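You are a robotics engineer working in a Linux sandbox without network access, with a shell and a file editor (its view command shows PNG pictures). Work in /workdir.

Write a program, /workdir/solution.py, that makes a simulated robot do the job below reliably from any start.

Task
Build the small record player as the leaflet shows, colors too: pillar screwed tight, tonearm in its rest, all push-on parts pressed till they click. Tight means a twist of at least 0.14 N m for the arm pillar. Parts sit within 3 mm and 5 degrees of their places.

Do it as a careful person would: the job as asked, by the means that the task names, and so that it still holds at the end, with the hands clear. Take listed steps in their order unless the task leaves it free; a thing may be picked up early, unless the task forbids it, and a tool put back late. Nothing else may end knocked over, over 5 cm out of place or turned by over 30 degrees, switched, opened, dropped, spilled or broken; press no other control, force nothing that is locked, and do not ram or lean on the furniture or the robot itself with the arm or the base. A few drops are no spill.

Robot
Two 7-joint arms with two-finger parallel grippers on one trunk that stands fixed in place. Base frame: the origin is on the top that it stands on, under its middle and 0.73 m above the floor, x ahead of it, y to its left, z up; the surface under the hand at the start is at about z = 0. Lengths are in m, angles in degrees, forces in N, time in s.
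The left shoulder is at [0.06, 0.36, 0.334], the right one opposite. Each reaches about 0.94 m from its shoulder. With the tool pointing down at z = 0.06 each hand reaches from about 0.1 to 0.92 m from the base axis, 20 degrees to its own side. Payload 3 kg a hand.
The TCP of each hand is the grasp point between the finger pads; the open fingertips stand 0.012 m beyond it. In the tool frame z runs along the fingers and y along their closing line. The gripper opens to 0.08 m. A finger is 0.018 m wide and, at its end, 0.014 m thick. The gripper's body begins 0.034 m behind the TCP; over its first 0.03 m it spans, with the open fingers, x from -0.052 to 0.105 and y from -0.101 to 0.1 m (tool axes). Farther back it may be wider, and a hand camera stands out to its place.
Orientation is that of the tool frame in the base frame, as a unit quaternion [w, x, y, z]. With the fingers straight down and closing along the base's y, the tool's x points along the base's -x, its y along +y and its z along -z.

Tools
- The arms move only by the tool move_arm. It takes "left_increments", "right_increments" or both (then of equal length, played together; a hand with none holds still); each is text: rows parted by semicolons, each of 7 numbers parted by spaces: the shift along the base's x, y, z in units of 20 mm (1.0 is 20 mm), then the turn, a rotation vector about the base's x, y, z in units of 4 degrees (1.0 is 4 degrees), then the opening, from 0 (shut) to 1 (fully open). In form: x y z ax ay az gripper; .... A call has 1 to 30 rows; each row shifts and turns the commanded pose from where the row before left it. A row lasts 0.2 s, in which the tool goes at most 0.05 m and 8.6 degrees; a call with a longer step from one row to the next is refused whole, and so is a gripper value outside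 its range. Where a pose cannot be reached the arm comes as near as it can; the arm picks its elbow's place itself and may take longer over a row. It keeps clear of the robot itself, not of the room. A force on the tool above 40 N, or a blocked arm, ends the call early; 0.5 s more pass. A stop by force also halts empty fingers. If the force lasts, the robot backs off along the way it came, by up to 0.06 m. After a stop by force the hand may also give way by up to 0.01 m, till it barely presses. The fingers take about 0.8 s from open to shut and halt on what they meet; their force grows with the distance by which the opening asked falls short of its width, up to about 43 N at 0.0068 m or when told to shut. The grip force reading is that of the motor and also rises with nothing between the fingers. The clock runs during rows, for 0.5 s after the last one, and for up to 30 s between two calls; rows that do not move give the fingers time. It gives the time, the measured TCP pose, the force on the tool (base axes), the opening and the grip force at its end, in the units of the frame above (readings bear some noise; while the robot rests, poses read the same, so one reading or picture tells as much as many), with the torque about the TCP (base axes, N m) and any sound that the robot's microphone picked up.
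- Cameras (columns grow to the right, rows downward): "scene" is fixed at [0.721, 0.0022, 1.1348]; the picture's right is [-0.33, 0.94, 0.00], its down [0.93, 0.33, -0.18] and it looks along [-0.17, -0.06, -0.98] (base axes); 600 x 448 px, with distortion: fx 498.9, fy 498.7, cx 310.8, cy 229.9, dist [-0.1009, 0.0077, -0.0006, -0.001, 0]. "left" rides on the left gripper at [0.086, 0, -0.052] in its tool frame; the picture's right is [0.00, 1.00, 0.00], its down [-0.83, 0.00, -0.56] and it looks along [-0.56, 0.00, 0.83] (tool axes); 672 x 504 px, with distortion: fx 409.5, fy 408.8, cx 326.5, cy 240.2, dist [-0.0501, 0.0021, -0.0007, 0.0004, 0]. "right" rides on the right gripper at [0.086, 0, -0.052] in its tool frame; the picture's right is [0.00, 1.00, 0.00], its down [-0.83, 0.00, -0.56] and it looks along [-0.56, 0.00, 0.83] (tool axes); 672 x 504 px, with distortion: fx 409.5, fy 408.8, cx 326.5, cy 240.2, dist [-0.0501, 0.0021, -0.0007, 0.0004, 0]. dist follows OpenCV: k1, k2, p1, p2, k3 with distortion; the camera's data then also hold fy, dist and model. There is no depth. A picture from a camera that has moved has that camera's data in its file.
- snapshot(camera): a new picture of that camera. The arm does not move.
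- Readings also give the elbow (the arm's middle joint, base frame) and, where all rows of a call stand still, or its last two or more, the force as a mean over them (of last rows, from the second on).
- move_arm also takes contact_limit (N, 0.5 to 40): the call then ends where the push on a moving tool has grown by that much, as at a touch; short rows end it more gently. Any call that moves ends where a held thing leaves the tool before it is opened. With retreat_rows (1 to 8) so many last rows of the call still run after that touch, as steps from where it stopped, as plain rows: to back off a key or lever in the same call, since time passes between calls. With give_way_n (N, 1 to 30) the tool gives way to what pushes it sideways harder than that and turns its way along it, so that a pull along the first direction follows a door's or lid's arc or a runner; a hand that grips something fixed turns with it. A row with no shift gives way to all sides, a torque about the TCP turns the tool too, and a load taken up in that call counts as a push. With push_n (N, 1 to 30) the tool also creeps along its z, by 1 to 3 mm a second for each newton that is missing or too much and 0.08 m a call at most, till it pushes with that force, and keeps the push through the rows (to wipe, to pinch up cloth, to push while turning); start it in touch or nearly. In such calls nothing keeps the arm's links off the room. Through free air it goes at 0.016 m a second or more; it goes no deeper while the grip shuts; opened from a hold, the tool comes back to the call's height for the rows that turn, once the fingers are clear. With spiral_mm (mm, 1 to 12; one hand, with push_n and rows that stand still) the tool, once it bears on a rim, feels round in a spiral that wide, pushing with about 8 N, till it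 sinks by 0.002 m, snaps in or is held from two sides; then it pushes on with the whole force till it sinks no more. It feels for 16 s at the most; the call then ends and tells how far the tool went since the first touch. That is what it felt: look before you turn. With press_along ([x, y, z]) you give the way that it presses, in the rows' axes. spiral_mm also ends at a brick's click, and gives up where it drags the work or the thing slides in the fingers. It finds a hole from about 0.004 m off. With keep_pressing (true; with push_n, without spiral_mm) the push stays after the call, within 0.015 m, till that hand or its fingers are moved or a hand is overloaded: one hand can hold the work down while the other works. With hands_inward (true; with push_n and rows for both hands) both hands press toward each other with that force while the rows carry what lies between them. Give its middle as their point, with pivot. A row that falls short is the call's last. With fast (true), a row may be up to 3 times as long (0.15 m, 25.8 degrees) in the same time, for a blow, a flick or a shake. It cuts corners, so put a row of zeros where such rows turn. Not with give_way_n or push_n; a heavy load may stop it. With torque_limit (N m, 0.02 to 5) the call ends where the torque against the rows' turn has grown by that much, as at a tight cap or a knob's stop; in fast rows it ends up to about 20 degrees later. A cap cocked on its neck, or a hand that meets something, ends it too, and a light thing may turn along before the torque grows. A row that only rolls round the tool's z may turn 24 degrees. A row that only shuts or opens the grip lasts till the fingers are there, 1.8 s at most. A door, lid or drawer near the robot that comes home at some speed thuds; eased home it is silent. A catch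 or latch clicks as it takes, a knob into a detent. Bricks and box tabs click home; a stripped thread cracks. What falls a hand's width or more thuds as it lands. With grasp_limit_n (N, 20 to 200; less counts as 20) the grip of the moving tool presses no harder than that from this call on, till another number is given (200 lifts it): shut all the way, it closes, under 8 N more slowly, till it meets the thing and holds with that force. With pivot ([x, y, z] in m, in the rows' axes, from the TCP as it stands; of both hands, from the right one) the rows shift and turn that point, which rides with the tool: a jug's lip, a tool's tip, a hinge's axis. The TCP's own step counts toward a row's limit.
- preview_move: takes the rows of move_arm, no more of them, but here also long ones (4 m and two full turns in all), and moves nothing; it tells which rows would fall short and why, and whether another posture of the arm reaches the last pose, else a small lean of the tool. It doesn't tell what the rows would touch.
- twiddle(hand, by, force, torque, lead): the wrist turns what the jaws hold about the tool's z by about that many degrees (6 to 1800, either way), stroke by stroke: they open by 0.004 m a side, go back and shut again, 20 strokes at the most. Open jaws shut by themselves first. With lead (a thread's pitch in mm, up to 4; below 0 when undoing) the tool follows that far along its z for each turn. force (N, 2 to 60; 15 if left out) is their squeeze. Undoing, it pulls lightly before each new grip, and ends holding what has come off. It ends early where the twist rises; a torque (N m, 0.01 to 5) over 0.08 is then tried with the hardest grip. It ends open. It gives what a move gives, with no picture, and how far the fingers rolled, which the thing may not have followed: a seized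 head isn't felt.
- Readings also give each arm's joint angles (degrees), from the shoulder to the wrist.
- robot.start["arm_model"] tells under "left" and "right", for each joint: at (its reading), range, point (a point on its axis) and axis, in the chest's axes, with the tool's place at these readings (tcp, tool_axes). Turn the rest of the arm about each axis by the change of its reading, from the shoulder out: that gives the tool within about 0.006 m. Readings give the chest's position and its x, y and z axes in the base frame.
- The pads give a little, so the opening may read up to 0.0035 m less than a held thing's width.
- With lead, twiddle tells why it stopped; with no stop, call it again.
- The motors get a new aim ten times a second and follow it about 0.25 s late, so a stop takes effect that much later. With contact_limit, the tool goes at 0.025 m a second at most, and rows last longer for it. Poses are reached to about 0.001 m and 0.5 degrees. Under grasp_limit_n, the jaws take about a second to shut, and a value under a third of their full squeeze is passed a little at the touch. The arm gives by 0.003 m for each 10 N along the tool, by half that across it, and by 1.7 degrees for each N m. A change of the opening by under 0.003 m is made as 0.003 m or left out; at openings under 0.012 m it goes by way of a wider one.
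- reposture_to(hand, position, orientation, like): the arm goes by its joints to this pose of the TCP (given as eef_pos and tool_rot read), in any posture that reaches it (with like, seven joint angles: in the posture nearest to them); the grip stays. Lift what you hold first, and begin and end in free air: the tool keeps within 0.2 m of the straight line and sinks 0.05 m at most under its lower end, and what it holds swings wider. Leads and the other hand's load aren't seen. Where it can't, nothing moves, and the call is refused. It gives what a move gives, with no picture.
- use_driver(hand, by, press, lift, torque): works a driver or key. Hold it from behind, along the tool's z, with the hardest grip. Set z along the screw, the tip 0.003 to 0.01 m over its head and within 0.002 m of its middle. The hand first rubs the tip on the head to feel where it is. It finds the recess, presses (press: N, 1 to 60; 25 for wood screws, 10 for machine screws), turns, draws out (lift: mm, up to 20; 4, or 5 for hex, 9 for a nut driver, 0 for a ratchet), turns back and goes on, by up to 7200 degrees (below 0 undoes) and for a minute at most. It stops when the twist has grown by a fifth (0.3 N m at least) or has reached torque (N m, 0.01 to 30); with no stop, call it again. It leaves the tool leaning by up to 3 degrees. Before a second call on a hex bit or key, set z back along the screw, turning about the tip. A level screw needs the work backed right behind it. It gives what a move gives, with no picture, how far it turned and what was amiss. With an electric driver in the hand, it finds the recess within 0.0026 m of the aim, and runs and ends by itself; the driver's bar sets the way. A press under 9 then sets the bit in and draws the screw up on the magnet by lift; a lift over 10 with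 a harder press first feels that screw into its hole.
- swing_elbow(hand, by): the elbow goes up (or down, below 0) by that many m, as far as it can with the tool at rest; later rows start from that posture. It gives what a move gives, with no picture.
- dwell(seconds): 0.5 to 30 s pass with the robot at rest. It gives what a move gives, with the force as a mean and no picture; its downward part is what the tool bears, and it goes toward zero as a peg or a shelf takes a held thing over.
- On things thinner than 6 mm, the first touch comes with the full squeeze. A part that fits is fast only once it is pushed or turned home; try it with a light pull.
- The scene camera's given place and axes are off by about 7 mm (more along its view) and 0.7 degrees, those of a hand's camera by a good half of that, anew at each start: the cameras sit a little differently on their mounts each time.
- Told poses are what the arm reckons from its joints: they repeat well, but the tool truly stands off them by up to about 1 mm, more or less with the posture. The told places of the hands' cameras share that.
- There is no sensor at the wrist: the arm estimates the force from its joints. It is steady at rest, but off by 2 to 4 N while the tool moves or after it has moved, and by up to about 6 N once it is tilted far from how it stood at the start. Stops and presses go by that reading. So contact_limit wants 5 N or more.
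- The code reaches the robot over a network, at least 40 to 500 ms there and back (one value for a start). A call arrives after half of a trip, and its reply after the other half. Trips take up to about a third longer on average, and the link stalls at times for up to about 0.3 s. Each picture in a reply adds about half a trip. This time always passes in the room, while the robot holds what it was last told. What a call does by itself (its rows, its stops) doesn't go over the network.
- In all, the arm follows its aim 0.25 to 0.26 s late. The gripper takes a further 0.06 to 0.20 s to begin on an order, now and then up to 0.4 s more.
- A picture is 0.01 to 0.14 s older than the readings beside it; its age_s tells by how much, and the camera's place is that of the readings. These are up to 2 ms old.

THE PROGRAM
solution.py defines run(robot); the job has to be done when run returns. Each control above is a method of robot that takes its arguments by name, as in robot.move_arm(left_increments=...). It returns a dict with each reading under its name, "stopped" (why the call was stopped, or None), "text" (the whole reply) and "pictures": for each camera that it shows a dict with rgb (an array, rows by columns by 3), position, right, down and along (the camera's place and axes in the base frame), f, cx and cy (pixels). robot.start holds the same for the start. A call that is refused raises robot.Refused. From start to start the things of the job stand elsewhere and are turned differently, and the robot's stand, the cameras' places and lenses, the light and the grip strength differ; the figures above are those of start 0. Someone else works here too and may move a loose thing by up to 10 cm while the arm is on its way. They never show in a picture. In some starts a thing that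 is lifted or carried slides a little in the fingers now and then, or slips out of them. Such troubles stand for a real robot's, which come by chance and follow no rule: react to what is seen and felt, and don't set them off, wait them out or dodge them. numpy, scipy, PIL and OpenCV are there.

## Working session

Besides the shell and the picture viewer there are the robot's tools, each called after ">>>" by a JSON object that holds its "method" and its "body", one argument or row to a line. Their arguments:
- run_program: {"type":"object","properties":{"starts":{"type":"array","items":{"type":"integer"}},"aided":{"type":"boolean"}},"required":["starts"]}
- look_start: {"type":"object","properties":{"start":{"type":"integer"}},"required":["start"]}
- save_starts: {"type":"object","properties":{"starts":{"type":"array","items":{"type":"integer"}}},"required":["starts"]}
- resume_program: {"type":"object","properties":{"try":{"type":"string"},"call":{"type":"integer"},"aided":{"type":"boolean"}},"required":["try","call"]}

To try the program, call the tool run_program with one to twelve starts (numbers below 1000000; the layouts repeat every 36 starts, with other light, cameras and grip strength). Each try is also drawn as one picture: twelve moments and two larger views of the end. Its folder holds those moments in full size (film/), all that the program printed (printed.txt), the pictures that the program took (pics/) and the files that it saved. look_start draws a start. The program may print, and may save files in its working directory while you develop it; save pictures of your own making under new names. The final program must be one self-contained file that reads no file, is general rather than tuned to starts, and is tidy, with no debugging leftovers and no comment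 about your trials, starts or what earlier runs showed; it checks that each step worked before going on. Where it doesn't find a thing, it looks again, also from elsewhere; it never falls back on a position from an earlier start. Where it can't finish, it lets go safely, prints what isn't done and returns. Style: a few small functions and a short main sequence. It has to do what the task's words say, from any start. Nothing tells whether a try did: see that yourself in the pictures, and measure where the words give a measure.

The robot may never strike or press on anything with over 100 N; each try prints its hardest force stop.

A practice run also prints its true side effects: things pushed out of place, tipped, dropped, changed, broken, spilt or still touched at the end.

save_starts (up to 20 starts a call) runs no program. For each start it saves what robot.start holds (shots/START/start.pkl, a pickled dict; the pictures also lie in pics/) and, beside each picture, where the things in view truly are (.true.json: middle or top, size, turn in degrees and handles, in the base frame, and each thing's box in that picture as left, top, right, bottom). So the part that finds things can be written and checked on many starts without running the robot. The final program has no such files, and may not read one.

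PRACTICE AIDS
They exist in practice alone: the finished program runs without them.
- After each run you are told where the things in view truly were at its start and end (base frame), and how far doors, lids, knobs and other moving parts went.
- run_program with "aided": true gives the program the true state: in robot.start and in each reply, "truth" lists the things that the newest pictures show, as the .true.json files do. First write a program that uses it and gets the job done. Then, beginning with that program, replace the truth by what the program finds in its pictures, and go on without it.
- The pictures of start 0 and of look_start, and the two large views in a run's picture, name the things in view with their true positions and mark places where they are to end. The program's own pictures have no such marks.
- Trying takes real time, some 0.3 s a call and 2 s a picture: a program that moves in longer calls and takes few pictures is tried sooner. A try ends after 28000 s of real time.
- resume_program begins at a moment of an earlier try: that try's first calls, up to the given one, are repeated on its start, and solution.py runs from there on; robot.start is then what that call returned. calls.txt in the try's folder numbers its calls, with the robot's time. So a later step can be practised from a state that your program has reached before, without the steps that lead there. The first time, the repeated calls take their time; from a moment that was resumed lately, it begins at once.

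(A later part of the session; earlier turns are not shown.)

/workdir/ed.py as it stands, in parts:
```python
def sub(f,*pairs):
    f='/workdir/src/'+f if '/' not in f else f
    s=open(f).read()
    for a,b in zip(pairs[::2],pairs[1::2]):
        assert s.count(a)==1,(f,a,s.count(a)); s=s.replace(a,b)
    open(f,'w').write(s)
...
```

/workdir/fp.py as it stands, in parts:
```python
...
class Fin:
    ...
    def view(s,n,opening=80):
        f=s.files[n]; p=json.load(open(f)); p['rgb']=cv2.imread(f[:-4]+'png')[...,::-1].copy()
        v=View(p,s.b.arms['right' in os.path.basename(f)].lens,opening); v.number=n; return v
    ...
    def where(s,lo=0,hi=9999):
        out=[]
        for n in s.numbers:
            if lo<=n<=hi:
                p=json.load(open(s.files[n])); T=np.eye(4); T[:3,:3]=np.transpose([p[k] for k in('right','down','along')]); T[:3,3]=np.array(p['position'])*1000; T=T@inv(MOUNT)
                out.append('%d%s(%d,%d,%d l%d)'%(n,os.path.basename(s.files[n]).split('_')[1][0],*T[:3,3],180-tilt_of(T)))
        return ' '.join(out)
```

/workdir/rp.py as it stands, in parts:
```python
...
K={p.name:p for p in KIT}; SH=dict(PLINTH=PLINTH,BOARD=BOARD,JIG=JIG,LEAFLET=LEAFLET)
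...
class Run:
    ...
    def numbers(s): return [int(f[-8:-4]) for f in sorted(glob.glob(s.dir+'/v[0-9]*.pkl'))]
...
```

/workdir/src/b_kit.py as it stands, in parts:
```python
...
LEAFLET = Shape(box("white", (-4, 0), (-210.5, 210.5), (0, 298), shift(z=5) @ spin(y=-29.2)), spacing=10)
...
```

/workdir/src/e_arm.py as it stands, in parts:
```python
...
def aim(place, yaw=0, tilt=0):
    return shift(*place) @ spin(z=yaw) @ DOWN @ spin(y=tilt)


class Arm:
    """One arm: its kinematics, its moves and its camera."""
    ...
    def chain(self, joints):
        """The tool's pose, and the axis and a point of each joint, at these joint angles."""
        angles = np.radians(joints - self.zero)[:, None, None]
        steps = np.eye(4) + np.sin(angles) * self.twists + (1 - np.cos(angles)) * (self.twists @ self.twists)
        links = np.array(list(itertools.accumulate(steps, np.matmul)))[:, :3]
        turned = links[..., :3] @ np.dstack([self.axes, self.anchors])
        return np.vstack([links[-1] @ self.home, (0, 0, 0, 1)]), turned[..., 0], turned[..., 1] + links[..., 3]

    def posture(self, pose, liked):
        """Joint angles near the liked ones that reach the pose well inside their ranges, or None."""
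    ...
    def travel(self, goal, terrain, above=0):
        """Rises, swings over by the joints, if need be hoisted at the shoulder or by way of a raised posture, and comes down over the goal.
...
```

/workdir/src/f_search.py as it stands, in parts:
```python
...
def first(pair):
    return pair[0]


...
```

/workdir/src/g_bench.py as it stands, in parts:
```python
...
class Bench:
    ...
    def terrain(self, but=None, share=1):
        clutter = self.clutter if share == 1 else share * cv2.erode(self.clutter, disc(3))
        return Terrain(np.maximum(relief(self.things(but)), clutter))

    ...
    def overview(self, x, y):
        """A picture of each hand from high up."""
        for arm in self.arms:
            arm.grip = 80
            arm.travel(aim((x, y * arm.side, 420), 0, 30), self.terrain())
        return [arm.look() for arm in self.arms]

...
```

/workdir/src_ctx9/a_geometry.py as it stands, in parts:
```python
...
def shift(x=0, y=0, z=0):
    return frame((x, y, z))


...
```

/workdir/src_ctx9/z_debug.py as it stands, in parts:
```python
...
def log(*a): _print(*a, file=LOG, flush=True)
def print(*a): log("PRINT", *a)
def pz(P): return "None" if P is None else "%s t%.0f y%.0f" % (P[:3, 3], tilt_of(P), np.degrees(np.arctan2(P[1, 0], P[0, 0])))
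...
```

```bash
cd /workdir; export OMP_NUM_THREADS=1 OPENBLAS_NUM_THREADS=1; cat > t1.py <<'E'
from fp import *
r=Fin('020_start289'); b=r.b; a=b.arms[1]; print(pz(b.poses[LEAFLET]),'%.2f'%K['motor pulley'].fit,pz(K['motor pulley'].pose))
b.poses[LEAFLET]=shift(768,-350); v=r.view(371); T=b.terrain()
heading = a.heading(v.tool[:3, 3]) * a.axes[0, 2]
for wrist in (110,-110):
    a.joints=a.posture(v.tool, np.array([heading, 20, 0, 110, wrist, 45, a.limits[6].mean() - wrist])); a.tool=v.tool; a.grip=a.opening=80
    def move(*P,**k): a.tool=P[-1]; print(' move',pz(P[-1]))
    def swing(s,e,P): a.tool=P; print(' swing',e,pz(P))
    a.move,a.swing=move,swing; t=time.time()
    try: a.travel(aim((430,-260,420),0,30),T)
    except Trouble as e: print(e)
    print(time.time()-t)
E
time python3 t1.py
```

```text
[292. -46.   0.] t0 y-2 1.09 [ 656.91 -509.83   19.58] t162 y132
 swing [ -9.98   0.16 -13.   120.75 152.01   1.32  35.87] [ 594.04 -628.96  353.03] t120 y-38
 swing [-10.3    5.08  -6.5  107.88  76.    38.16  23.89] [ 737.65 -503.33  469.84] t117 y102
 swing [-10.62  10.     0.    95.     0.    75.    11.91] [ 665.72 -473.51  404.2 ] t180 y157
 swing [ 13.42 -12.    -1.62 116.74   5.78 104.64  11.91] [ 430. -260.  420.] t150 y180
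0.21422171592712402
 swing [ -44.5    -0.01   11.51  120.67 -152.43    1.25  -35.65] [ 581.38 -652.6   355.06] t120 y-17
 swing [-27.56   4.99   5.75 107.83 -76.22  38.12 -11.87] [ 679.08 -670.55  471.38] t116 y-146
 swing [-10.62  10.     0.    95.     0.    75.    11.91] [ 665.72 -473.51  404.2 ] t180 y157
 swing [ 13.42 -12.    -1.62 116.74   5.78 104.64  11.91] [ 430. -260.  420.] t150 y180
0.15369868278503418
real	0m1.683s
user	0m1.479s
sys	0m0.119s
```

```bash
cd /workdir; cat runs/01[3-9]*/log.txt runs/020*/printed.txt | grep -i "Trying again" | sed 's/PRINT //' | sort | uniq -c | sort -rn | head -70; echo; for f in runs/01[5-9]*/log.txt; do grep -H -i -o "held thing.\{0,60\}\|left the tool.\{0,40\}\|heard: thud" $f | head -3; done | sort | uniq -c | awk '{print $1,$2,$3,$4,$5,$6}' | head -40
```

```text
     23 Trying again: the hand met something on its way to the tonearm
     22 Trying again: the fingers did not get the arm rest
     15 Trying again: the motor pulley is not where it was
     14 Trying again: there is no free way for the left arm
     13 Trying again: there is no free way for the right arm
     12 Trying again: the fingers did not get the speaker
     12 Trying again: the fingers did not get the platter
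     10 Trying again: the arm rest is not where it was
      8 Trying again: there is no way to take the idler cap
      8 Trying again: there is no way to take the arm rest
      8 Trying again: the speaker is not where it was
      7 Trying again: the left arm did not get where it was sent: stopped (left hand): the held thing left the tool; the commanded pose is now the measured one
      6 Trying again: the fingers did not get the motor pulley
      5 Trying again: the right arm did not get where it was sent: stopped (right hand): the held thing left the tool; the commanded pose is now the measured one
      5 Trying again: the grille is not where it was
      4 Trying again: the tonearm slid in the fingers
      4 Trying again: the idler wheel is not where it was
      3 Trying again: the tonearm is not where it was
      3 Trying again: the plinth or the jig is not where it was
      3 Trying again: the hand met something on its way to the arm rest
      2 Trying again: there is no way to take the speaker
      2 Trying again: the right arm did not get where it was sent: stopped in row 6 (right hand): the held thing left the tool; the commanded pose is now the measured one
      2 Trying again: the right arm did not get where it was sent: stopped in row 5 (right hand): the held thing left the tool; the commanded pose is now the measured one
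      2 Trying again: the record weight is not where it was
      2 Trying again: the hand met something on its way to the motor pulley
      2 Trying again: the counterweight is not where it was
      1 Trying again: the right arm did not get where it was sent: stopped in row 4 (right hand): the held thing left the tool; the commanded pose is now the measured one
      1 Trying again: the right arm did not get where it was sent: stopped (right hand): the force on the tool passed its limit at 58 N (the readings are from after the stop); the commanded pose is now the measured one
      1 Trying again: the record weight did not go onto its seat
      1 Trying again: the platter slid in the fingers
      1 Trying again: the motor pulley has moved
      1 Trying again: the left arm did not get where it was sent: stopped in row 5 (left hand): the held thing left the tool; the commanded pose is now the measured one
      1 Trying again: the left arm did not get where it was sent: stopped in row 4 (left hand): the held thing left the tool; the commanded pose is now the measured one
      1 Trying again: the left arm did not get where it was sent: stopped in row 3 (left hand): the held thing left the tool; the commanded pose is now the measured one
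      1 Trying again: the left arm did not get where it was sent: None
      1 Trying again: the idler wheel has moved
      1 Trying again: the counterweight has moved
      1 Trying again: the bearing bush is not where it was
      1 Trying again: the arm rest has moved
      1 Trying again: the arm pillar slid in the fingers

2 runs/015_start118/log.txt:held thing left the tool;
1 runs/015_start121/log.txt:heard: thud   
2 runs/015_start121/log.txt:held thing left the tool;
2 runs/016_start151/log.txt:held thing left the tool;
2 runs/016_start156/log.txt:held thing left the tool;
2 runs/016_start173/log.txt:held thing left the tool;
2 runs/017_start199/log.txt:held thing left the tool;
2 runs/017_start200/log.txt:held thing left the tool;
2 runs/017_start202/log.txt:held thing left the tool;
2 runs/017_start203/log.txt:held thing left the tool;
3 runs/018_start211/log.txt:held thing left the tool;
2 runs/018_start219/log.txt:held thing left the tool;
2 runs/018_start248/log.txt:held thing left the tool;
2 runs/019_start260/log.txt:held thing left the tool;
2 runs/019_start264/log.txt:held thing left the tool;
1 runs/019_start284/log.txt:heard: thud   
2 runs/019_start284/log.txt:held thing left the tool;
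```

```bash
cd /workdir; for f in runs/01[5-9]*/log.txt; do awk -v n=$(echo $f | cut -d/ -f2) '/^====/{p=$2" "$3} /^   #.*held thing left/{print n, p, $1,$2,$3, $0 ~ /row/ ? "row":"", substr($0,index($0,"p["),24)}' $f; done; cat runs/020_start30[12]/printed.txt | cut -c1-150; grep -h "tonearm" runs/01[5-9]*/log.txt | grep PRINT | sort | uniq -c
```

```text
015_start118 counterweight #478 #495 l repo  p[553.  205.2 114.2] w0.
015_start121 idler wheel #174 r move row p[ 655.9 -303.2  144. ] 
016_start151 motor pulley #138 r repo  p[ 471.4 -100.6  100. ] 
016_start156 motor pulley #122 r move row p[ 709.4 -395.3  124.2] 
016_start173 orange knob #603 l repo  p[390.3 164.3  99.1] w0.
017_start199 platter #269 #288 r repo  p[ 491.3 -202.5  172. ] 
017_start200 counterweight #469 #486 l repo  p[493.  200.3 110.7] w0.
017_start202 white knob #708 l move row p[644.9  84.2 126.7] w0.
017_start203 platter #247 #265 r move row p[ 490.6 -196.3  165.5] 
018_start211 motor pulley #118 r repo  p[ 622.8 -285.2  127.8] 
018_start211 arm pillar #480 l move row p[695.1 200.2  96.7] w0.
018_start219 speaker #585 #602 l repo  p[513.8 286.9  82.5] w0.
018_start248 motor pulley #90 r move row p[ 556.2 -351.8  113. ] 
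019_start260 arm rest #483 l repo  p[467.3 295.5 133.5] w0.
019_start264 motor pulley #168 r repo  p[461.4 -99.7 102.3] w0.
019_start284 arm rest #307 l repo  p[417.9 321.9  97.3] w0.
019_start284 speaker #603 #621 l repo  p[478.9  43.9  97.2] w0.
Trying again: the left arm did not get where it was sent: stopped in row 4 (left hand): the held thing left the tool; the commanded pose is now the me
Trying again: the left arm did not get where it was sent: None
Trying again: the right arm did not get where it was sent: stopped in row 4 (right hand): the held thing left the tool; the commanded pose is now the 
     17 PRINT Trying again: the hand met something on its way to the tonearm
      3 PRINT Trying again: the tonearm is not where it was
      3 PRINT Trying again: the tonearm slid in the fingers
```

```bash
cd /workdir; ./mk final; cp solution.py final_v2.py; awk 'length>150' solution.py | wc -l
```

```text
1388 solution.py
0
```

>>> {"method": "run_program", "body": {
  "starts": [303,305,307,309,311,313,315,317,319,321]
}}

```text
start 303: the program ran to its end; ended at 1458 s after 752 calls; force stops 0; side effects: none; picture: runs/023_start303/film.png
truly, at the start (base frame, m): idler wheel middle [0.67, -0.149, 0.014], turned -113.0 degrees; bearing bush middle [0.643, 0.02, 0.02], turned -22.0 degrees; player platter middle [0.355, -0.282, 0.029], turned -100.0 degrees; record weight middle [0.559, -0.181, 0.018], turned -144.0 degrees; kit tonearm middle [0.428, 0.277, 0.02], turned -113.0 degrees; counterweight middle [0.558, 0.542, 0.007], turned 176.0 degrees; speaker unit middle [0.698, 0.381, 0.022], turned 110.0 degrees; motor pulley middle [0.677, -0.036, 0.016], turned 142.0 degrees; idler cap middle [0.615, -0.149, 0.014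], turned 178.0 degrees; arm pillar middle [0.658, 0.087, 0.023], turned -157.0 degrees; arm rest middle [0.518, 0.349, 0.017], turned 113.0 degrees; pivot cap middle [0.663, 0.182, 0.016], turned -142.0 degrees; speaker grille middle [0.432, 0.431, 0.018], turned -24.0 degrees; ribbed knob middle [0.591, 0.27, 0.019], turned 90.0 degrees; ribbed knob middle [0.383, 0.193, 0.019], turned -172.0 degrees; player plinth middle [0.516, 0.05, 0.058], turned 90.0 degrees
truly, at the end (base frame, m): player platter middle [0.516, -0.022, 0.07], turned -105.0 degrees; record weight middle [0.516, -0.022, 0.101], turned -145.0 degrees; kit tonearm middle [0.504, 0.106, 0.085], turned 90.0 degrees; counterweight middle [0.429, 0.107, 0.088], turned 176.0 degrees; arm pillar middle [0.461, 0.107, 0.073], turned -134.0 degrees; arm rest middle [0.536, 0.106, 0.061], turned -90.0 degrees; pivot cap middle [0.461, 0.107, 0.098], turned -147.0 degrees; speaker grille middle [0.476, 0.176, 0.054], turned -26.0 degrees; ribbed knob middle [0.571, 0.147, 0.055], turned 104.0 degrees; ribbed knob middle [0.571, 0.193, 0.055], turned -118.0 degrees; red shorts middle [0.346, 0.629, 0.034], its own corners (two of the hem, then the upper outer ends) [[0.392, 0.619, 0.001], [0.383, 0.748, 0.001], [0.279, 0.747, 0.005], [0.253, 0.599, 0.002]], the middle of its top edge [0.326, 0.705, 0.001], 18% lying open; address label middle [0.41, -0.46, 0.077], turned 90.0 degrees; carton leaflet middle [0.191, -0.78, 0.135], turned 90.0 degrees; label feeder middle [0.384, -0.46, 0.04], turned 90.0 degrees; small brown carton back top flap middle [0.451, -0.69, 0.013], turned to 0.0 degrees (shut 90.0, open 0.0); small brown carton back wall middle [0.54, -0.69, 0.013], turned to 178.0 degrees (shut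 90.0, open 0.0)
truly, parts that move: small brown carton back top flap turns from 90 (shut) to 0 (open) degrees: 0 at the start, 0 to 0 on the way, 0 at the end; small brown carton back wall turns from 90 (shut) to 0 (open) degrees: 178 at the start, 178 to 178 on the way, 178 at the end
Trying again: the arm pillar is not where it was

start 305: the program ran to its end; ended at 1476 s after 750 calls; force stops 0; side effects: none; picture: runs/023_start305/film.png
truly, at the start (base frame, m): idler wheel middle [0.756, -0.318, 0.014], turned -81.0 degrees; bearing bush middle [0.413, 0.068, 0.02], turned 34.0 degrees; player platter middle [0.489, -0.247, 0.031], turned 90.0 degrees; record weight middle [0.664, -0.32, 0.018], turned 65.0 degrees; kit tonearm middle [0.497, 0.272, 0.02], turned 90.0 degrees; counterweight middle [0.47, 0.444, 0.016], turned -87.0 degrees; speaker unit middle [0.538, 0.51, 0.013], turned -53.0 degrees; motor pulley middle [0.756, -0.176, 0.016], turned -72.0 degrees; idler cap middle [0.708, 0.119, 0.014], turned -65.0 degrees; arm pillar middle [0.667, 0.323, 0.023], turned -55.0 degrees; arm rest middle [0.429, 0.432, 0.017], turned -87.0 degrees; pivot cap middle [0.591, 0.323, 0.016], turned -172.0 degrees; speaker grille middle [0.716, 0.408, 0.018], turned 91.0 degrees; ribbed knob middle [0.669, 0.278, 0.019], turned 24.0 degrees; ribbed knob middle [0.454, 0.333, 0.019], turned -88.0 degrees; player plinth middle [0.566, 0.05, 0.058], turned 90.0 degrees
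truly, at the end (base frame, m): player platter middle [0.566, -0.021, 0.07], turned 86.0 degrees; record weight middle [0.565, -0.021, 0.101], turned 62.0 degrees; kit tonearm middle [0.553, 0.106, 0.085], turned 89.0 degrees; counterweight middle [0.479, 0.107, 0.088], turned -29.0 degrees; arm pillar middle [0.51, 0.106, 0.073], turned 46.0 degrees; arm rest middle [0.585, 0.106, 0.061], turned 90.0 degrees; pivot cap middle [0.51, 0.106, 0.098], turned -157.0 degrees; speaker grille middle [0.525, 0.175, 0.054], turned 97.0 degrees; ribbed knob middle [0.62, 0.148, 0.055], turned 28.0 degrees; ribbed knob middle [0.62, 0.194, 0.055], turned -96.0 degrees; carton leaflet middle [0.241, -0.78, 0.135], turned 90.0 degrees; red shorts middle [0.396, 0.629, 0.034], its own corners (two of the hem, then the upper outer ends) [[0.442, 0.619, 0.001], [0.433, 0.748, 0.001], [0.329, 0.747, 0.005], [0.303, 0.599, 0.002]], the middle of its top edge [0.376, 0.705, 0.001], 18% lying open; address label middle [0.46, -0.46, 0.077], turned 90.0 degrees; label feeder middle [0.434, -0.46, 0.04], turned 90.0 degrees; small brown carton back top flap middle [0.501, -0.69, 0.013], turned to 0.0 degrees (shut 90.0, open 0.0); small brown carton right top flap middle [0.505, -0.66, 0.006], turned to -0.0 degrees (shut 90.0, open 0.0)
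truly, parts that move: small brown carton back top flap turns from 90 (shut) to 0 (open) degrees: 0 at the start, 0 to 0 on the way, 0 at the end; small brown carton right top flap turns from 90 (shut) to 0 (open) degrees: -0 at the start, -0 to -0 on the way, -0 at the end

start 307: the program ran to its end; ended at 1878 s after 933 calls; force stops 1, the hardest at 40 N; side effects: none; picture: runs/023_start307/film.png
truly, at the start (base frame, m): idler wheel middle [0.698, -0.313, 0.014], turned -172.0 degrees; bearing bush middle [0.658, 0.018, 0.02], turned -103.0 degrees; player platter middle [0.439, -0.297, 0.031], turned 90.0 degrees; record weight middle [0.622, -0.36, 0.018], turned 33.0 degrees; kit tonearm middle [0.378, 0.063, 0.02], turned -7.0 degrees; counterweight middle [0.633, 0.358, 0.016], turned -161.0 degrees; speaker unit middle [0.419, 0.386, 0.022], turned -80.0 degrees; motor pulley middle [0.582, -0.249, 0.016], turned -168.0 degrees; idler cap middle [0.68, -0.1, 0.014], turned -149.0 degrees; arm pillar middle [0.699, 0.093, 0.023], turned 149.0 degrees; arm rest middle [0.335, 0.369, 0.013], turned 62.0 degrees; pivot cap middle [0.681, 0.286, 0.016], turned 135.0 degrees; speaker grille middle [0.521, 0.479, 0.009], turned 45.0 degrees; ribbed knob middle [0.537, 0.241, 0.019], turned -10.0 degrees; ribbed knob middle [0.713, 0.35, 0.019], turned -39.0 degrees; player plinth middle [0.516, 0.0, 0.058], turned 90.0 degrees
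truly, at the end (base frame, m): player platter middle [0.515, -0.072, 0.07], turned 95.0 degrees; record weight middle [0.515, -0.072, 0.101], turned 51.0 degrees; kit tonearm middle [0.503, 0.056, 0.085], turned 91.0 degrees; counterweight middle [0.427, 0.055, 0.088], turned -161.0 degrees; arm pillar middle [0.46, 0.056, 0.073], turned 63.0 degrees; arm rest middle [0.535, 0.056, 0.061], turned 90.0 degrees; pivot cap middle [0.46, 0.056, 0.098], turned 135.0 degrees; speaker grille middle [0.475, 0.125, 0.054], turned 4.0 degrees; ribbed knob middle [0.57, 0.097, 0.055], turned -13.0 degrees; ribbed knob middle [0.569, 0.143, 0.055], turned -46.0 degrees; address label middle [0.41, -0.51, 0.077], turned 90.0 degrees; red shorts middle [0.346, 0.579, 0.034], its own corners (two of the hem, then the upper outer ends) [[0.392, 0.569, 0.001], [0.383, 0.698, 0.001], [0.279, 0.697, 0.005], [0.253, 0.549, 0.002]], the middle of its top edge [0.326, 0.655, 0.001], 18% lying open; label feeder middle [0.384, -0.51, 0.04], turned 90.0 degrees; carton leaflet middle [0.191, -0.83, 0.135], turned 90.0 degrees; small brown carton right top flap middle [0.455, -0.71, 0.006], turned to -0.0 degrees (shut 90.0, open 0.0); small brown carton back top flap middle [0.451, -0.74, 0.013], turned to 0.0 degrees (shut 90.0, open 0.0)
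truly, parts that move: small brown carton right top flap turns from 90 (shut) to 0 (open) degrees: -0 at the start, -0 to -0 on the way, -0 at the end; small brown carton back top flap turns from 90 (shut) to 0 (open) degrees: 0 at the start, 0 to 0 on the way, 0 at the end
Trying again: the arm pillar is not where it was
Trying again: the left arm did not get where it was sent: stopped in row 5 (left hand): the held thing left the tool; the commanded pose is now the measured one
Trying again: the tonearm slid in the fingers
Trying again: the left arm did not get where it was sent: stopped (left hand): the held thing left the tool; the commanded pose is now the measured one

start 309: the program ran to its end; ended at 1563 s after 821 calls; force stops 1, the hardest at 42 N; side effects: none; picture: runs/023_start309/film.png
truly, at the start (base frame, m): idler wheel middle [0.628, -0.171, 0.014], turned 94.0 degrees; bearing bush middle [0.758, -0.1, 0.02], turned -1.0 degrees; player platter middle [0.489, -0.247, 0.031], turned 90.0 degrees; record weight middle [0.742, -0.324, 0.018], turned -30.0 degrees; kit tonearm middle [0.423, -0.026, 0.02], turned 12.0 degrees; counterweight middle [0.687, 0.43, 0.016], turned 34.0 degrees; speaker unit middle [0.406, 0.459, 0.019], turned -147.0 degrees; motor pulley middle [0.646, -0.338, 0.016], turned -166.0 degrees; idler cap middle [0.665, -0.286, 0.014], turned -145.0 degrees; arm pillar middle [0.446, 0.276, 0.023], turned -143.0 degrees; arm rest middle [0.382, 0.345, 0.012], turned 54.0 degrees; pivot cap middle [0.757, 0.238, 0.016], turned -5.0 degrees; speaker grille middle [0.544, 0.474, 0.014], turned -136.0 degrees; ribbed knob middle [0.571, 0.26, 0.019], turned -43.0 degrees; ribbed knob middle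 [0.746, 0.29, 0.019], turned 102.0 degrees; player plinth middle [0.566, 0.05, 0.058], turned 90.0 degrees
truly, at the end (base frame, m): player platter middle [0.566, -0.022, 0.07], turned 93.0 degrees; record weight middle [0.566, -0.022, 0.101], turned -14.0 degrees; kit tonearm middle [0.554, 0.106, 0.085], turned 91.0 degrees; counterweight middle [0.478, 0.105, 0.088], turned 35.0 degrees; arm pillar middle [0.511, 0.106, 0.073], turned 62.0 degrees; arm rest middle [0.586, 0.106, 0.061], turned -90.0 degrees; pivot cap middle [0.511, 0.105, 0.099], turned -4.0 degrees; speaker grille middle [0.526, 0.175, 0.054], turned -173.0 degrees; ribbed knob middle [0.621, 0.147, 0.055], turned -40.0 degrees; ribbed knob middle [0.621, 0.193, 0.055], turned 103.0 degrees; carton leaflet middle [0.241, -0.78, 0.135], turned 90.0 degrees; red shorts middle [0.396, 0.629, 0.034], its own corners (two of the hem, then the upper outer ends) [[0.442, 0.619, 0.001], [0.433, 0.748, 0.001], [0.329, 0.747, 0.005], [0.303, 0.599, 0.002]], the middle of its top edge [0.376, 0.705, 0.001], 18% lying open; address label middle [0.46, -0.46, 0.077], turned 90.0 degrees; label feeder middle [0.434, -0.46, 0.04], turned 90.0 degrees; small brown carton back top flap middle [0.501, -0.69, 0.013], turned to 0.0 degrees (shut 90.0, open 0.0); small brown carton back wall middle [0.59, -0.69, 0.013], turned to 178.0 degrees (shut 90.0, open 0.0)
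truly, parts that move: small brown carton back top flap turns from 90 (shut) to 0 (open) degrees: 0 at the start, 0 to 0 on the way, 0 at the end; small brown carton back wall turns from 90 (shut) to 0 (open) degrees: 178 at the start, 178 to 178 on the way, 178 at the end

start 311: the program ran to its end; ended at 1359 s after 725 calls; force stops 0; side effects: none; picture: runs/023_start311/film.png
truly, at the start (base frame, m): idler wheel middle [0.715, -0.054, 0.014], turned -87.0 degrees; bearing bush middle [0.621, -0.28, 0.02], turned 107.0 degrees; player platter middle [0.489, -0.197, 0.031], turned 90.0 degrees; record weight middle [0.672, -0.275, 0.018], turned -3.0 degrees; kit tonearm middle [0.497, 0.322, 0.02], turned 90.0 degrees; counterweight middle [0.598, 0.425, 0.016], turned 132.0 degrees; speaker unit middle [0.7, 0.573, 0.013], turned -87.0 degrees; motor pulley middle [0.742, -0.29, 0.016], turned -82.0 degrees; idler cap middle [0.748, -0.117, 0.014], turned -141.0 degrees; arm pillar middle [0.427, 0.18, 0.023], turned -165.0 degrees; arm rest middle [0.647, 0.417, 0.017], turned 130.0 degrees; pivot cap middle [0.673, 0.372, 0.016], turned 39.0 degrees; speaker grille middle [0.377, 0.407, 0.014], turned 137.0 degrees; ribbed knob middle [0.641, 0.32, 0.019], turned 90.0 degrees; ribbed knob middle [0.702, 0.139, 0.019], turned 24.0 degrees; player plinth middle [0.566, 0.1, 0.058], turned 90.0 degrees
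truly, at the end (base frame, m): player platter middle [0.566, 0.029, 0.07], turned 95.0 degrees; record weight middle [0.566, 0.028, 0.101], turned -27.0 degrees; kit tonearm middle [0.554, 0.156, 0.085], turned 90.0 degrees; counterweight middle [0.479, 0.157, 0.088], turned 130.0 degrees; arm pillar middle [0.511, 0.156, 0.073], turned -24.0 degrees; arm rest middle [0.586, 0.156, 0.061], turned -90.0 degrees; pivot cap middle [0.511, 0.156, 0.098], turned 44.0 degrees; speaker grille middle [0.526, 0.225, 0.054], turned -159.0 degrees; ribbed knob middle [0.621, 0.197, 0.055], turned 92.0 degrees; ribbed knob middle [0.621, 0.243, 0.055], turned 39.0 degrees; carton leaflet middle [0.241, -0.73, 0.135], turned 90.0 degrees; red shorts middle [0.396, 0.679, 0.034], its own corners (two of the hem, then the upper outer ends) [[0.442, 0.669, 0.001], [0.433, 0.798, 0.001], [0.329, 0.797, 0.005], [0.303, 0.649, 0.002]], the middle of its top edge [0.376, 0.755, 0.001], 18% lying open; address label middle [0.46, -0.41, 0.077], turned 90.0 degrees; small brown carton back top flap middle [0.501, -0.64, 0.013], turned to 0.0 degrees (shut 90.0, open 0.0); small brown carton right top flap middle [0.505, -0.61, 0.006], turned to -0.0 degrees (shut 90.0, open 0.0); label feeder middle [0.434, -0.41, 0.04], turned 90.0 degrees
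truly, parts that move: small brown carton back top flap turns from 90 (shut) to 0 (open) degrees: 0 at the start, 0 to 0 on the way, 0 at the end; small brown carton right top flap turns from 90 (shut) to 0 (open) degrees: -0 at the start, -0 to -0 on the way, -0 at the end

start 313: the program ran to its end; ended at 1348 s after 747 calls; force stops 1, the hardest at 42 N; side effects: none; picture: runs/023_start313/film.png
truly, at the start (base frame, m): idler wheel middle [0.652, -0.373, 0.014], turned 133.0 degrees; player platter middle [0.439, -0.297, 0.031], turned 90.0 degrees; record weight middle [0.703, -0.286, 0.018], turned -119.0 degrees; kit tonearm middle [0.447, 0.222, 0.02], turned 90.0 degrees; counterweight middle [0.673, 0.375, 0.016], turned -124.0 degrees; speaker unit middle [0.555, 0.411, 0.019], turned 105.0 degrees; motor pulley middle [0.658, -0.089, 0.016], turned -89.0 degrees; idler cap middle [0.681, 0.066, 0.014], turned 50.0 degrees; arm pillar middle [0.702, -0.004, 0.022], turned -100.0 degrees; arm rest middle [0.56, 0.35, 0.017], turned -17.0 degrees; pivot cap middle [0.54, 0.27, 0.016], turned -133.0 degrees; speaker grille middle [0.474, 0.379, 0.018], turned -6.0 degrees; ribbed knob middle [0.652, 0.176, 0.019], turned 101.0 degrees; ribbed knob middle [0.681, 0.112, 0.019], turned 75.0 degrees; player plinth middle [0.516, 0.0, 0.058], turned 90.0 degrees; brown project board middle [0.531, 0.0, 0.012], turned 90.0 degrees
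truly, at the end (base frame, m): player platter middle [0.515, -0.072, 0.07], turned 95.0 degrees; record weight middle [0.516, -0.071, 0.101], turned -123.0 degrees; kit tonearm middle [0.504, 0.057, 0.085], turned 91.0 degrees; counterweight middle [0.428, 0.056, 0.088], turned -118.0 degrees; arm pillar middle [0.461, 0.056, 0.073], turned -44.0 degrees; arm rest middle [0.536, 0.056, 0.061], turned -91.0 degrees; pivot cap middle [0.461, 0.056, 0.098], turned -146.0 degrees; speaker grille middle [0.476, 0.125, 0.054], turned -6.0 degrees; ribbed knob middle [0.571, 0.097, 0.055], turned 175.0 degrees; ribbed knob middle [0.571, 0.143, 0.055], turned 105.0 degrees; address label middle [0.41, -0.51, 0.077], turned 90.0 degrees; red shorts middle [0.346, 0.579, 0.034], its own corners (two of the hem, then the upper outer ends) [[0.392, 0.569, 0.001], [0.383, 0.698, 0.001], [0.279, 0.697, 0.005], [0.253, 0.549, 0.002]], the middle of its top edge [0.326, 0.655, 0.001], 18% lying open; label feeder middle [0.384, -0.51, 0.04], turned 90.0 degrees; carton leaflet middle [0.191, -0.83, 0.135], turned 90.0 degrees; small brown carton right top flap middle [0.455, -0.71, 0.006], turned to -0.0 degrees (shut 90.0, open 0.0); small brown carton back top flap middle [0.451, -0.74, 0.013], turned to 0.0 degrees (shut 90.0, open 0.0)
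truly, parts that move: small brown carton right top flap turns from 90 (shut) to 0 (open) degrees: -0 at the start, -0 to -0 on the way, -0 at the end; small brown carton back top flap turns from 90 (shut) to 0 (open) degrees: 0 at the start, 0 to 0 on the way, 0 at the end
Trying again: the motor pulley has moved
Trying again: the motor pulley is not where it was

start 315: the program ran to its end; ended at 802 s after 480 calls; force stops 0; side effects: none; picture: runs/023_start315/film.png
truly, at the start (base frame, m): idler wheel middle [0.753, -0.037, 0.014], turned -126.0 degrees; bearing bush middle [0.439, -0.106, 0.02], turned -24.0 degrees; player platter middle [0.489, -0.247, 0.031], turned 90.0 degrees; record weight middle [0.747, -0.216, 0.018], turned -105.0 degrees; kit tonearm middle [0.432, 0.168, 0.02], turned -6.0 degrees; counterweight middle [0.587, 0.464, 0.007], turned 112.0 degrees; speaker unit middle [0.748, 0.462, 0.018], turned 33.0 degrees; motor pulley middle [0.693, -0.078, 0.016], turned -22.0 degrees; idler cap middle [0.708, -0.358, 0.009], turned -85.0 degrees; arm pillar middle [0.494, 0.285, 0.023], turned -52.0 degrees; arm rest middle [0.443, 0.41, 0.017], turned -102.0 degrees; pivot cap middle [0.63, 0.339, 0.016], turned -41.0 degrees; speaker grille middle [0.713, 0.365, 0.018], turned 45.0 degrees; ribbed knob middle [0.693, 0.207, 0.019], turned 9.0 degrees; ribbed knob middle [0.559, 0.298, 0.019], turned 105.0 degrees; small record player leaflet middle [0.261, 0.168, 0.133], turned 88.0 degrees
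truly, at the end (base frame, m): player platter middle [0.566, -0.022, 0.07], turned 96.0 degrees; record weight middle [0.566, -0.022, 0.101], turned -101.0 degrees; kit tonearm middle [0.432, 0.168, 0.02], turned -6.0 degrees; counterweight middle [0.587, 0.464, 0.007], turned 112.0 degrees; speaker unit middle [0.748, 0.463, 0.018], turned 32.0 degrees; arm pillar middle [0.508, 0.262, 0.023], turned 31.0 degrees; arm rest middle [0.586, 0.106, 0.061], turned -90.0 degrees; pivot cap middle [0.63, 0.339, 0.016], turned -41.0 degrees; speaker grille middle [0.713, 0.365, 0.018], turned 45.0 degrees; ribbed knob middle [0.693, 0.207, 0.019], turned 9.0 degrees; ribbed knob middle [0.559, 0.298, 0.019], turned 105.0 degrees; small record player leaflet middle [0.261, 0.168, 0.133], turned 88.0 degrees; player plinth middle [0.566, 0.05, 0.058], turned 90.0 degrees; brown project board middle [0.581, 0.05, 0.012], turned 90.0 degrees; red shorts middle [0.396, 0.629, 0.034], its own corners (two of the hem, then the upper outer ends) [[0.442, 0.619, 0.001], [0.433, 0.748, 0.001], [0.329, 0.747, 0.005], [0.303, 0.599, 0.002]], the middle of its top edge [0.376, 0.705, 0.001], 18% lying open
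Trying again: the right arm did not get where it was sent: stopped in row 7 (right hand): the held thing left the tool; the commanded pose is now the measured one
Trying again: the left arm did not get where it was sent: None
Trying again: the left arm did not get where it was sent: None
Trying again: the left arm did not get where it was sent: None
Trying again: the left arm did not get where it was sent: None
Trying again: the left arm did not get where it was sent: None
Trying again: the left arm did not get where it was sent: None
Trying again: the left arm did not get where it was sent: None
Trying again: the left arm did not get where it was sent: None
Trying again: the left arm did not get where it was sent: None
Trying again: the left arm did not get where it was sent: None
Trying again: the left arm did not get where it was sent: None
Trying again: the left arm did not get where it was sent: None
Trying again: the left arm did not get where it was sent: None
Trying again: the left arm did not get where it was sent: None
Trying again: the left arm did not get where it was sent: None
Trying again: the left arm did not get where it was sent: None
Trying again: the left arm did not get where it was sent: None
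Trying again: the left arm did not get where it was sent: None
Trying again: the left arm did not get where it was sent: None
Stopped: the arm pillar could not be built in
Not done: arm pillar, tonearm, counterweight, pivot cap, speaker, orange knob, white knob, grille

start 317: the program ran to its end; ended at 1796 s after 781 calls; force stops 0; side effects: none; picture: runs/023_start317/film.png
truly, at the start (base frame, m): idler wheel middle [0.574, -0.16, 0.014], turned -71.0 degrees; bearing bush middle [0.714, 0.03, 0.02], turned -31.0 degrees; player platter middle [0.439, -0.247, 0.031], turned 90.0 degrees; record weight middle [0.577, -0.234, 0.018], turned -11.0 degrees; kit tonearm middle [0.421, 0.294, 0.02], turned -90.0 degrees; counterweight middle [0.572, 0.512, 0.007], turned -74.0 degrees; speaker unit middle [0.673, 0.535, 0.013], turned -173.0 degrees; motor pulley middle [0.697, -0.065, 0.016], turned -84.0 degrees; idler cap middle [0.715, -0.357, 0.009], turned -8.0 degrees; arm pillar middle [0.651, 0.092, 0.023], turned 136.0 degrees; arm rest middle [0.331, 0.359, 0.012], turned 82.0 degrees; pivot cap middle [0.676, 0.184, 0.016], turned 114.0 degrees; speaker grille middle [0.491, 0.429, 0.018], turned 103.0 degrees; ribbed knob middle [0.561, 0.281, 0.019], turned 178.0 degrees; ribbed knob middle [0.366, 0.165, 0.019], turned 48.0 degrees; player plinth middle [0.516, 0.05, 0.058], turned 90.0 degrees
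truly, at the end (base frame, m): player platter middle [0.516, -0.021, 0.07], turned 97.0 degrees; record weight middle [0.516, -0.021, 0.101], turned -18.0 degrees; kit tonearm middle [0.504, 0.107, 0.086], turned 91.0 degrees; counterweight middle [0.429, 0.105, 0.088], turned -67.0 degrees; arm pillar middle [0.461, 0.106, 0.073], turned 38.0 degrees; arm rest middle [0.536, 0.106, 0.061], turned -90.0 degrees; pivot cap middle [0.461, 0.106, 0.099], turned 109.0 degrees; speaker grille middle [0.476, 0.175, 0.054], turned 99.0 degrees; ribbed knob middle [0.571, 0.147, 0.055], turned -179.0 degrees; ribbed knob middle [0.571, 0.193, 0.055], turned 98.0 degrees; red shorts middle [0.346, 0.629, 0.034], its own corners (two of the hem, then the upper outer ends) [[0.392, 0.619, 0.001], [0.383, 0.748, 0.001], [0.279, 0.747, 0.005], [0.253, 0.599, 0.002]], the middle of its top edge [0.326, 0.705, 0.001], 18% lying open; address label middle [0.41, -0.46, 0.077], turned 90.0 degrees; carton leaflet middle [0.191, -0.78, 0.135], turned 90.0 degrees; label feeder middle [0.384, -0.46, 0.04], turned 90.0 degrees; small brown carton back top flap middle [0.451, -0.69, 0.013], turned to 0.0 degrees (shut 90.0, open 0.0); small brown carton right top flap middle [0.455, -0.66, 0.006], turned to -0.0 degrees (shut 90.0, open 0.0)
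truly, parts that move: small brown carton back top flap turns from 90 (shut) to 0 (open) degrees: 0 at the start, 0 to 0 on the way, 0 at the end; small brown carton right top flap turns from 90 (shut) to 0 (open) degrees: -0 at the start, -0 to -0 on the way, -0 at the end

start 319: the program ran to its end; ended at 1455 s after 795 calls; force stops 0; side effects: none; picture: runs/023_start319/film.png
truly, at the start (base frame, m): idler wheel middle [0.728, -0.223, 0.014], turned -57.0 degrees; bearing bush middle [0.42, -0.225, 0.02], turned 49.0 degrees; player platter middle [0.489, -0.447, 0.031], turned 90.0 degrees; record weight middle [0.648, -0.383, 0.018], turned -99.0 degrees; kit tonearm middle [0.459, 0.091, 0.02], turned -86.0 degrees; counterweight middle [0.747, 0.207, 0.016], turned 81.0 degrees; speaker unit middle [0.559, 0.259, 0.019], turned -112.0 degrees; motor pulley middle [0.685, -0.301, 0.016], turned 169.0 degrees; idler cap middle [0.718, -0.456, 0.014], turned -55.0 degrees; arm pillar middle [0.757, 0.165, 0.023], turned 161.0 degrees; arm rest middle [0.429, 0.218, 0.017], turned 43.0 degrees; pivot cap middle [0.744, -0.005, 0.016], turned -30.0 degrees; speaker grille middle [0.653, 0.304, 0.009], turned 160.0 degrees; ribbed knob middle [0.58, 0.066, 0.019], turned -119.0 degrees; ribbed knob middle [0.723, -0.133, 0.019], turned -173.0 degrees; player plinth middle [0.566, -0.15, 0.058], turned 90.0 degrees
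truly, at the end (base frame, m): player platter middle [0.566, -0.222, 0.07], turned 92.0 degrees; record weight middle [0.566, -0.222, 0.101], turned -92.0 degrees; kit tonearm middle [0.554, -0.093, 0.085], turned 91.0 degrees; counterweight middle [0.478, -0.094, 0.088], turned 73.0 degrees; arm pillar middle [0.511, -0.094, 0.073], turned 69.0 degrees; arm rest middle [0.586, -0.094, 0.061], turned 90.0 degrees; pivot cap middle [0.511, -0.094, 0.098], turned -28.0 degrees; speaker grille middle [0.526, -0.025, 0.054], turned 162.0 degrees; ribbed knob middle [0.621, -0.053, 0.055], turned -116.0 degrees; ribbed knob middle [0.621, -0.007, 0.055], turned -123.0 degrees; address label middle [0.46, -0.66, 0.077], turned 90.0 degrees; label feeder middle [0.434, -0.66, 0.04], turned 90.0 degrees; red shorts middle [0.396, 0.429, 0.034], its own corners (two of the hem, then the upper outer ends) [[0.442, 0.419, 0.001], [0.433, 0.548, 0.001], [0.329, 0.547, 0.005], [0.303, 0.399, 0.002]], the middle of its top edge [0.376, 0.505, 0.001], 18% lying open; toy fish middle [0.603, -0.615, 0.013], turned 175.0 degrees; treat box middle [0.602, -0.705, 0.018], turned 93.0 degrees

start 321: the program ran to its end; ended at 1806 s after 834 calls; force stops 0; side effects: none; picture: runs/023_start321/film.png
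truly, at the start (base frame, m): idler wheel middle [0.69, -0.356, 0.014], turned 179.0 degrees; bearing bush middle [0.689, -0.26, 0.02], turned -158.0 degrees; player platter middle [0.489, -0.347, 0.031], turned 90.0 degrees; record weight middle [0.749, -0.399, 0.018], turned 178.0 degrees; kit tonearm middle [0.418, 0.099, 0.02], turned -10.0 degrees; counterweight middle [0.452, 0.385, 0.007], turned -163.0 degrees; speaker unit middle [0.73, 0.347, 0.022], turned -170.0 degrees; motor pulley middle [0.607, -0.423, 0.016], turned -91.0 degrees; idler cap middle [0.669, -0.441, 0.014], turned -33.0 degrees; arm pillar middle [0.716, -0.068, 0.023], turned 116.0 degrees; arm rest middle [0.526, 0.374, 0.009], turned 37.0 degrees; pivot cap middle [0.755, 0.26, 0.016], turned 17.0 degrees; speaker grille middle [0.606, 0.369, 0.014], turned -123.0 degrees; ribbed knob middle [0.611, 0.177, 0.019], turned -35.0 degrees; ribbed knob middle [0.746, 0.124, 0.019], turned 42.0 degrees; player plinth middle [0.566, -0.05, 0.058], turned 90.0 degrees
truly, at the end (base frame, m): player platter middle [0.567, -0.122, 0.07], turned 86.0 degrees; record weight middle [0.566, -0.122, 0.101], turned -174.0 degrees; kit tonearm middle [0.554, 0.006, 0.085], turned 90.0 degrees; counterweight middle [0.479, 0.005, 0.088], turned 133.0 degrees; arm pillar middle [0.511, 0.006, 0.073], turned 112.0 degrees; arm rest middle [0.586, 0.006, 0.061], turned 87.0 degrees; pivot cap middle [0.511, 0.006, 0.098], turned 17.0 degrees; speaker grille middle [0.526, 0.075, 0.054], turned -127.0 degrees; ribbed knob middle [0.621, 0.047, 0.055], turned -39.0 degrees; ribbed knob middle [0.621, 0.093, 0.055], turned 37.0 degrees; address label middle [0.46, -0.56, 0.077], turned 90.0 degrees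; label feeder middle [0.434, -0.56, 0.04], turned 90.0 degrees; red shorts middle [0.396, 0.529, 0.033], its own corners (two of the hem, then the upper outer ends) [[0.442, 0.519, 0.001], [0.433, 0.648, 0.001], [0.329, 0.647, 0.005], [0.303, 0.499, 0.002]], the middle of its top edge [0.376, 0.605, 0.001], 18% lying open; carton leaflet middle [0.241, -0.88, 0.135], turned 90.0 degrees; small brown carton right top flap middle [0.505, -0.76, 0.006], turned to -0.0 degrees (shut 90.0, open 0.0); small brown carton back top flap middle [0.501, -0.79, 0.013], turned to 0.0 degrees (shut 90.0, open 0.0)
truly, parts that move: small brown carton right top flap turns from 90 (shut) to 0 (open) degrees: -0 at the start, -0 to -0 on the way, -0 at the end; small brown carton back top flap turns from 90 (shut) to 0 (open) degrees: 0 at the start, 0 to 0 on the way, 0 at the end
Trying again: the bearing bush is not where it was
Trying again: the right arm did not get where it was sent: stopped in row 4 (right hand): the held thing left the tool; the commanded pose is now the measured one
```

```bash
cd /workdir; export OMP_NUM_THREADS=1 OPENBLAS_NUM_THREADS=1
awk '$1>=425 {print $1,$2,$4}' runs/023_start315/calls.txt | tr '\n' ';'; python3 - <<'E'
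from fp import *
r=Fin('023_start315'); print(r.where(r.numbers[-24]))
E
ls runs/023_start315/film
```

```text
425 747.1 snapshot;426 750.0 reposture_to;427 750.1 snapshot;428 753.1 reposture_to;429 753.1 snapshot;430 763.8 reposture_to;431 765.3 move_arm;432 767.5 reposture_to;433 770.3 reposture_to;434 772.0 move_arm;435 772.1 snapshot;436 775.0 move_arm;437 776.0 move_arm;438 776.1 snapshot;439 778.1 move_arm;440 779.3 move_arm;441 780.5 move_arm;442 781.9 move_arm;443 785.3 move_arm;444 786.2 move_arm;445 787.2 move_arm;446 788.1 move_arm;447 789.0 move_arm;448 790.0 move_arm;449 790.9 move_arm;450 791.9 move_arm;451 792.8 move_arm;452 793.8 move_arm;453 794.7 move_arm;454 795.6 move_arm;455 796.6 move_arm;456 797.5 move_arm;457 798.4 move_arm;458 799.4 move_arm;459 800.3 move_arm;460 801.2 move_arm;461 802.1 move_arm;408l(644,94,105 l0) 410l(644,95,105 l0) 412l(644,95,105 l0) 414l(644,95,105 l0) 418l(653,93,97 l36) 422l(653,93,61 l35) 426l(454,365,71 l54) 433l(446,371,111 l0) 435l(446,371,111 l0) 437l(446,371,111 l0) 439l(446,370,111 l0) 444l(446,371,100 l0) 447l(445,371,64 l0) 451l(584,106,111 l0) 459l(585,106,133 l0) 462l(585,106,133 l0) 464l(584,106,133 l0) 466l(585,106,134 l0) 468l(492,285,79 l0) 470l(493,285,79 l0) 472l(494,285,79 l0) 474l(493,285,79 l0) 481r(505,267,66 l12) 484r(506,266,30 l11)
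00_0s.png
01_26s.png
02_57s.png
03_114s.png
04_155s.png
05_196s.png
06_257s.png
07_323s.png
08_404s.png
09_503s.png
10_658s.png
11_802s.png
```

View /workdir/runs/023_start315/film/11_802s.png

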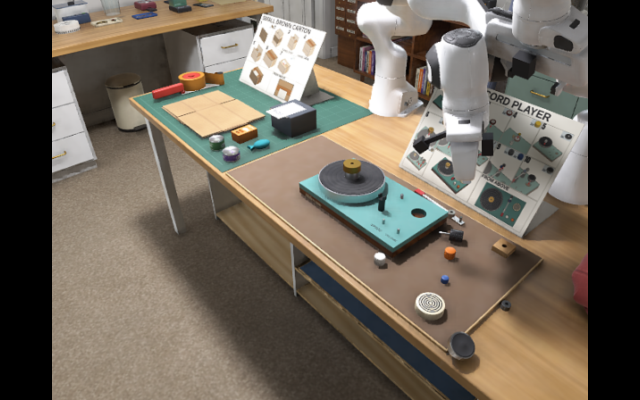

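```bash
cd /workdir; export OMP_NUM_THREADS=1 OPENBLAS_NUM_THREADS=1; python3 - <<'E'
from ed import *
sub('g_bench.py','''        """A picture of each hand from high up."""
        for arm in self.arms:
''','''        """A picture of each hand from high up; the hand that is farther over on the other's side goes first."""
        for arm in sorted(self.arms, key=lambda arm: arm.tool[1, 3] * arm.side):
''')
E
cat > x_dropper.py <<'E'
_swing, _carry = Arm.swing, carry
DROPS, DONE = np.random.default_rng(int(time.time() * 1000) % 100000), set()
def swing(arm, start, end, pose):
    if len(arm.load) and STATE.get("drop"):
        STATE["drop"] = False
        f = DROPS.uniform(0, 0.9); mid = start + f * (end - start)
        if f > 0.25: _swing(arm, start, mid, arm.chain(mid)[0])
        else: f = 0
        nxt = arm.chain(start + (f + 0.1) * (end - start))[0]
        arm.move(nxt, grip=arm.opening + 10, pace=15, wait=2); arm.move(grip=0, wait=1)
        log("DROPPED at", arm.tool[:3, 3], "opening", arm.opening)
        return "DROPPED"
    return _swing(arm, start, end, pose)
Arm.swing = swing
def carry(bench, part, plan):
    STATE["drop"] = part.name not in DONE and DROPS.random() < {"tonearm": 1, "platter": 0.4}.get(part.name, 0.22)
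    if STATE["drop"]: DONE.add(part.name)
    return _carry(bench, part, plan)
E
./mk x_dropper.py; cat lg
```

```text
1500 solution.py
#!/bin/bash
# lg RUN_start [section regex]: condensed log
f=$(ls -d /workdir/runs/$1* | head -1)/log.txt
awk -v pat="$2" '/^====/{on=($0~pat)} (pat==""||on)' $f | grep -v -E "^tour|POSTURE|^fitted_pl" | sed -E 's/; the commanded pose.*//; s/ \((left|right) hand\)//; s/the force on the tool changed by as much as was asked/CONTACT/; s/the (left|right) tool went since the first touch/went/; s/, .press_along.: \[0, 0, -1\]//; s/contact_limit/cl/; s/ +/ /g; s/\[ /[/g; s/ \]/]/g; s/ \([0-9]s\)//; s/stopped in row/row/' | cut -c1-${W:-260}
```

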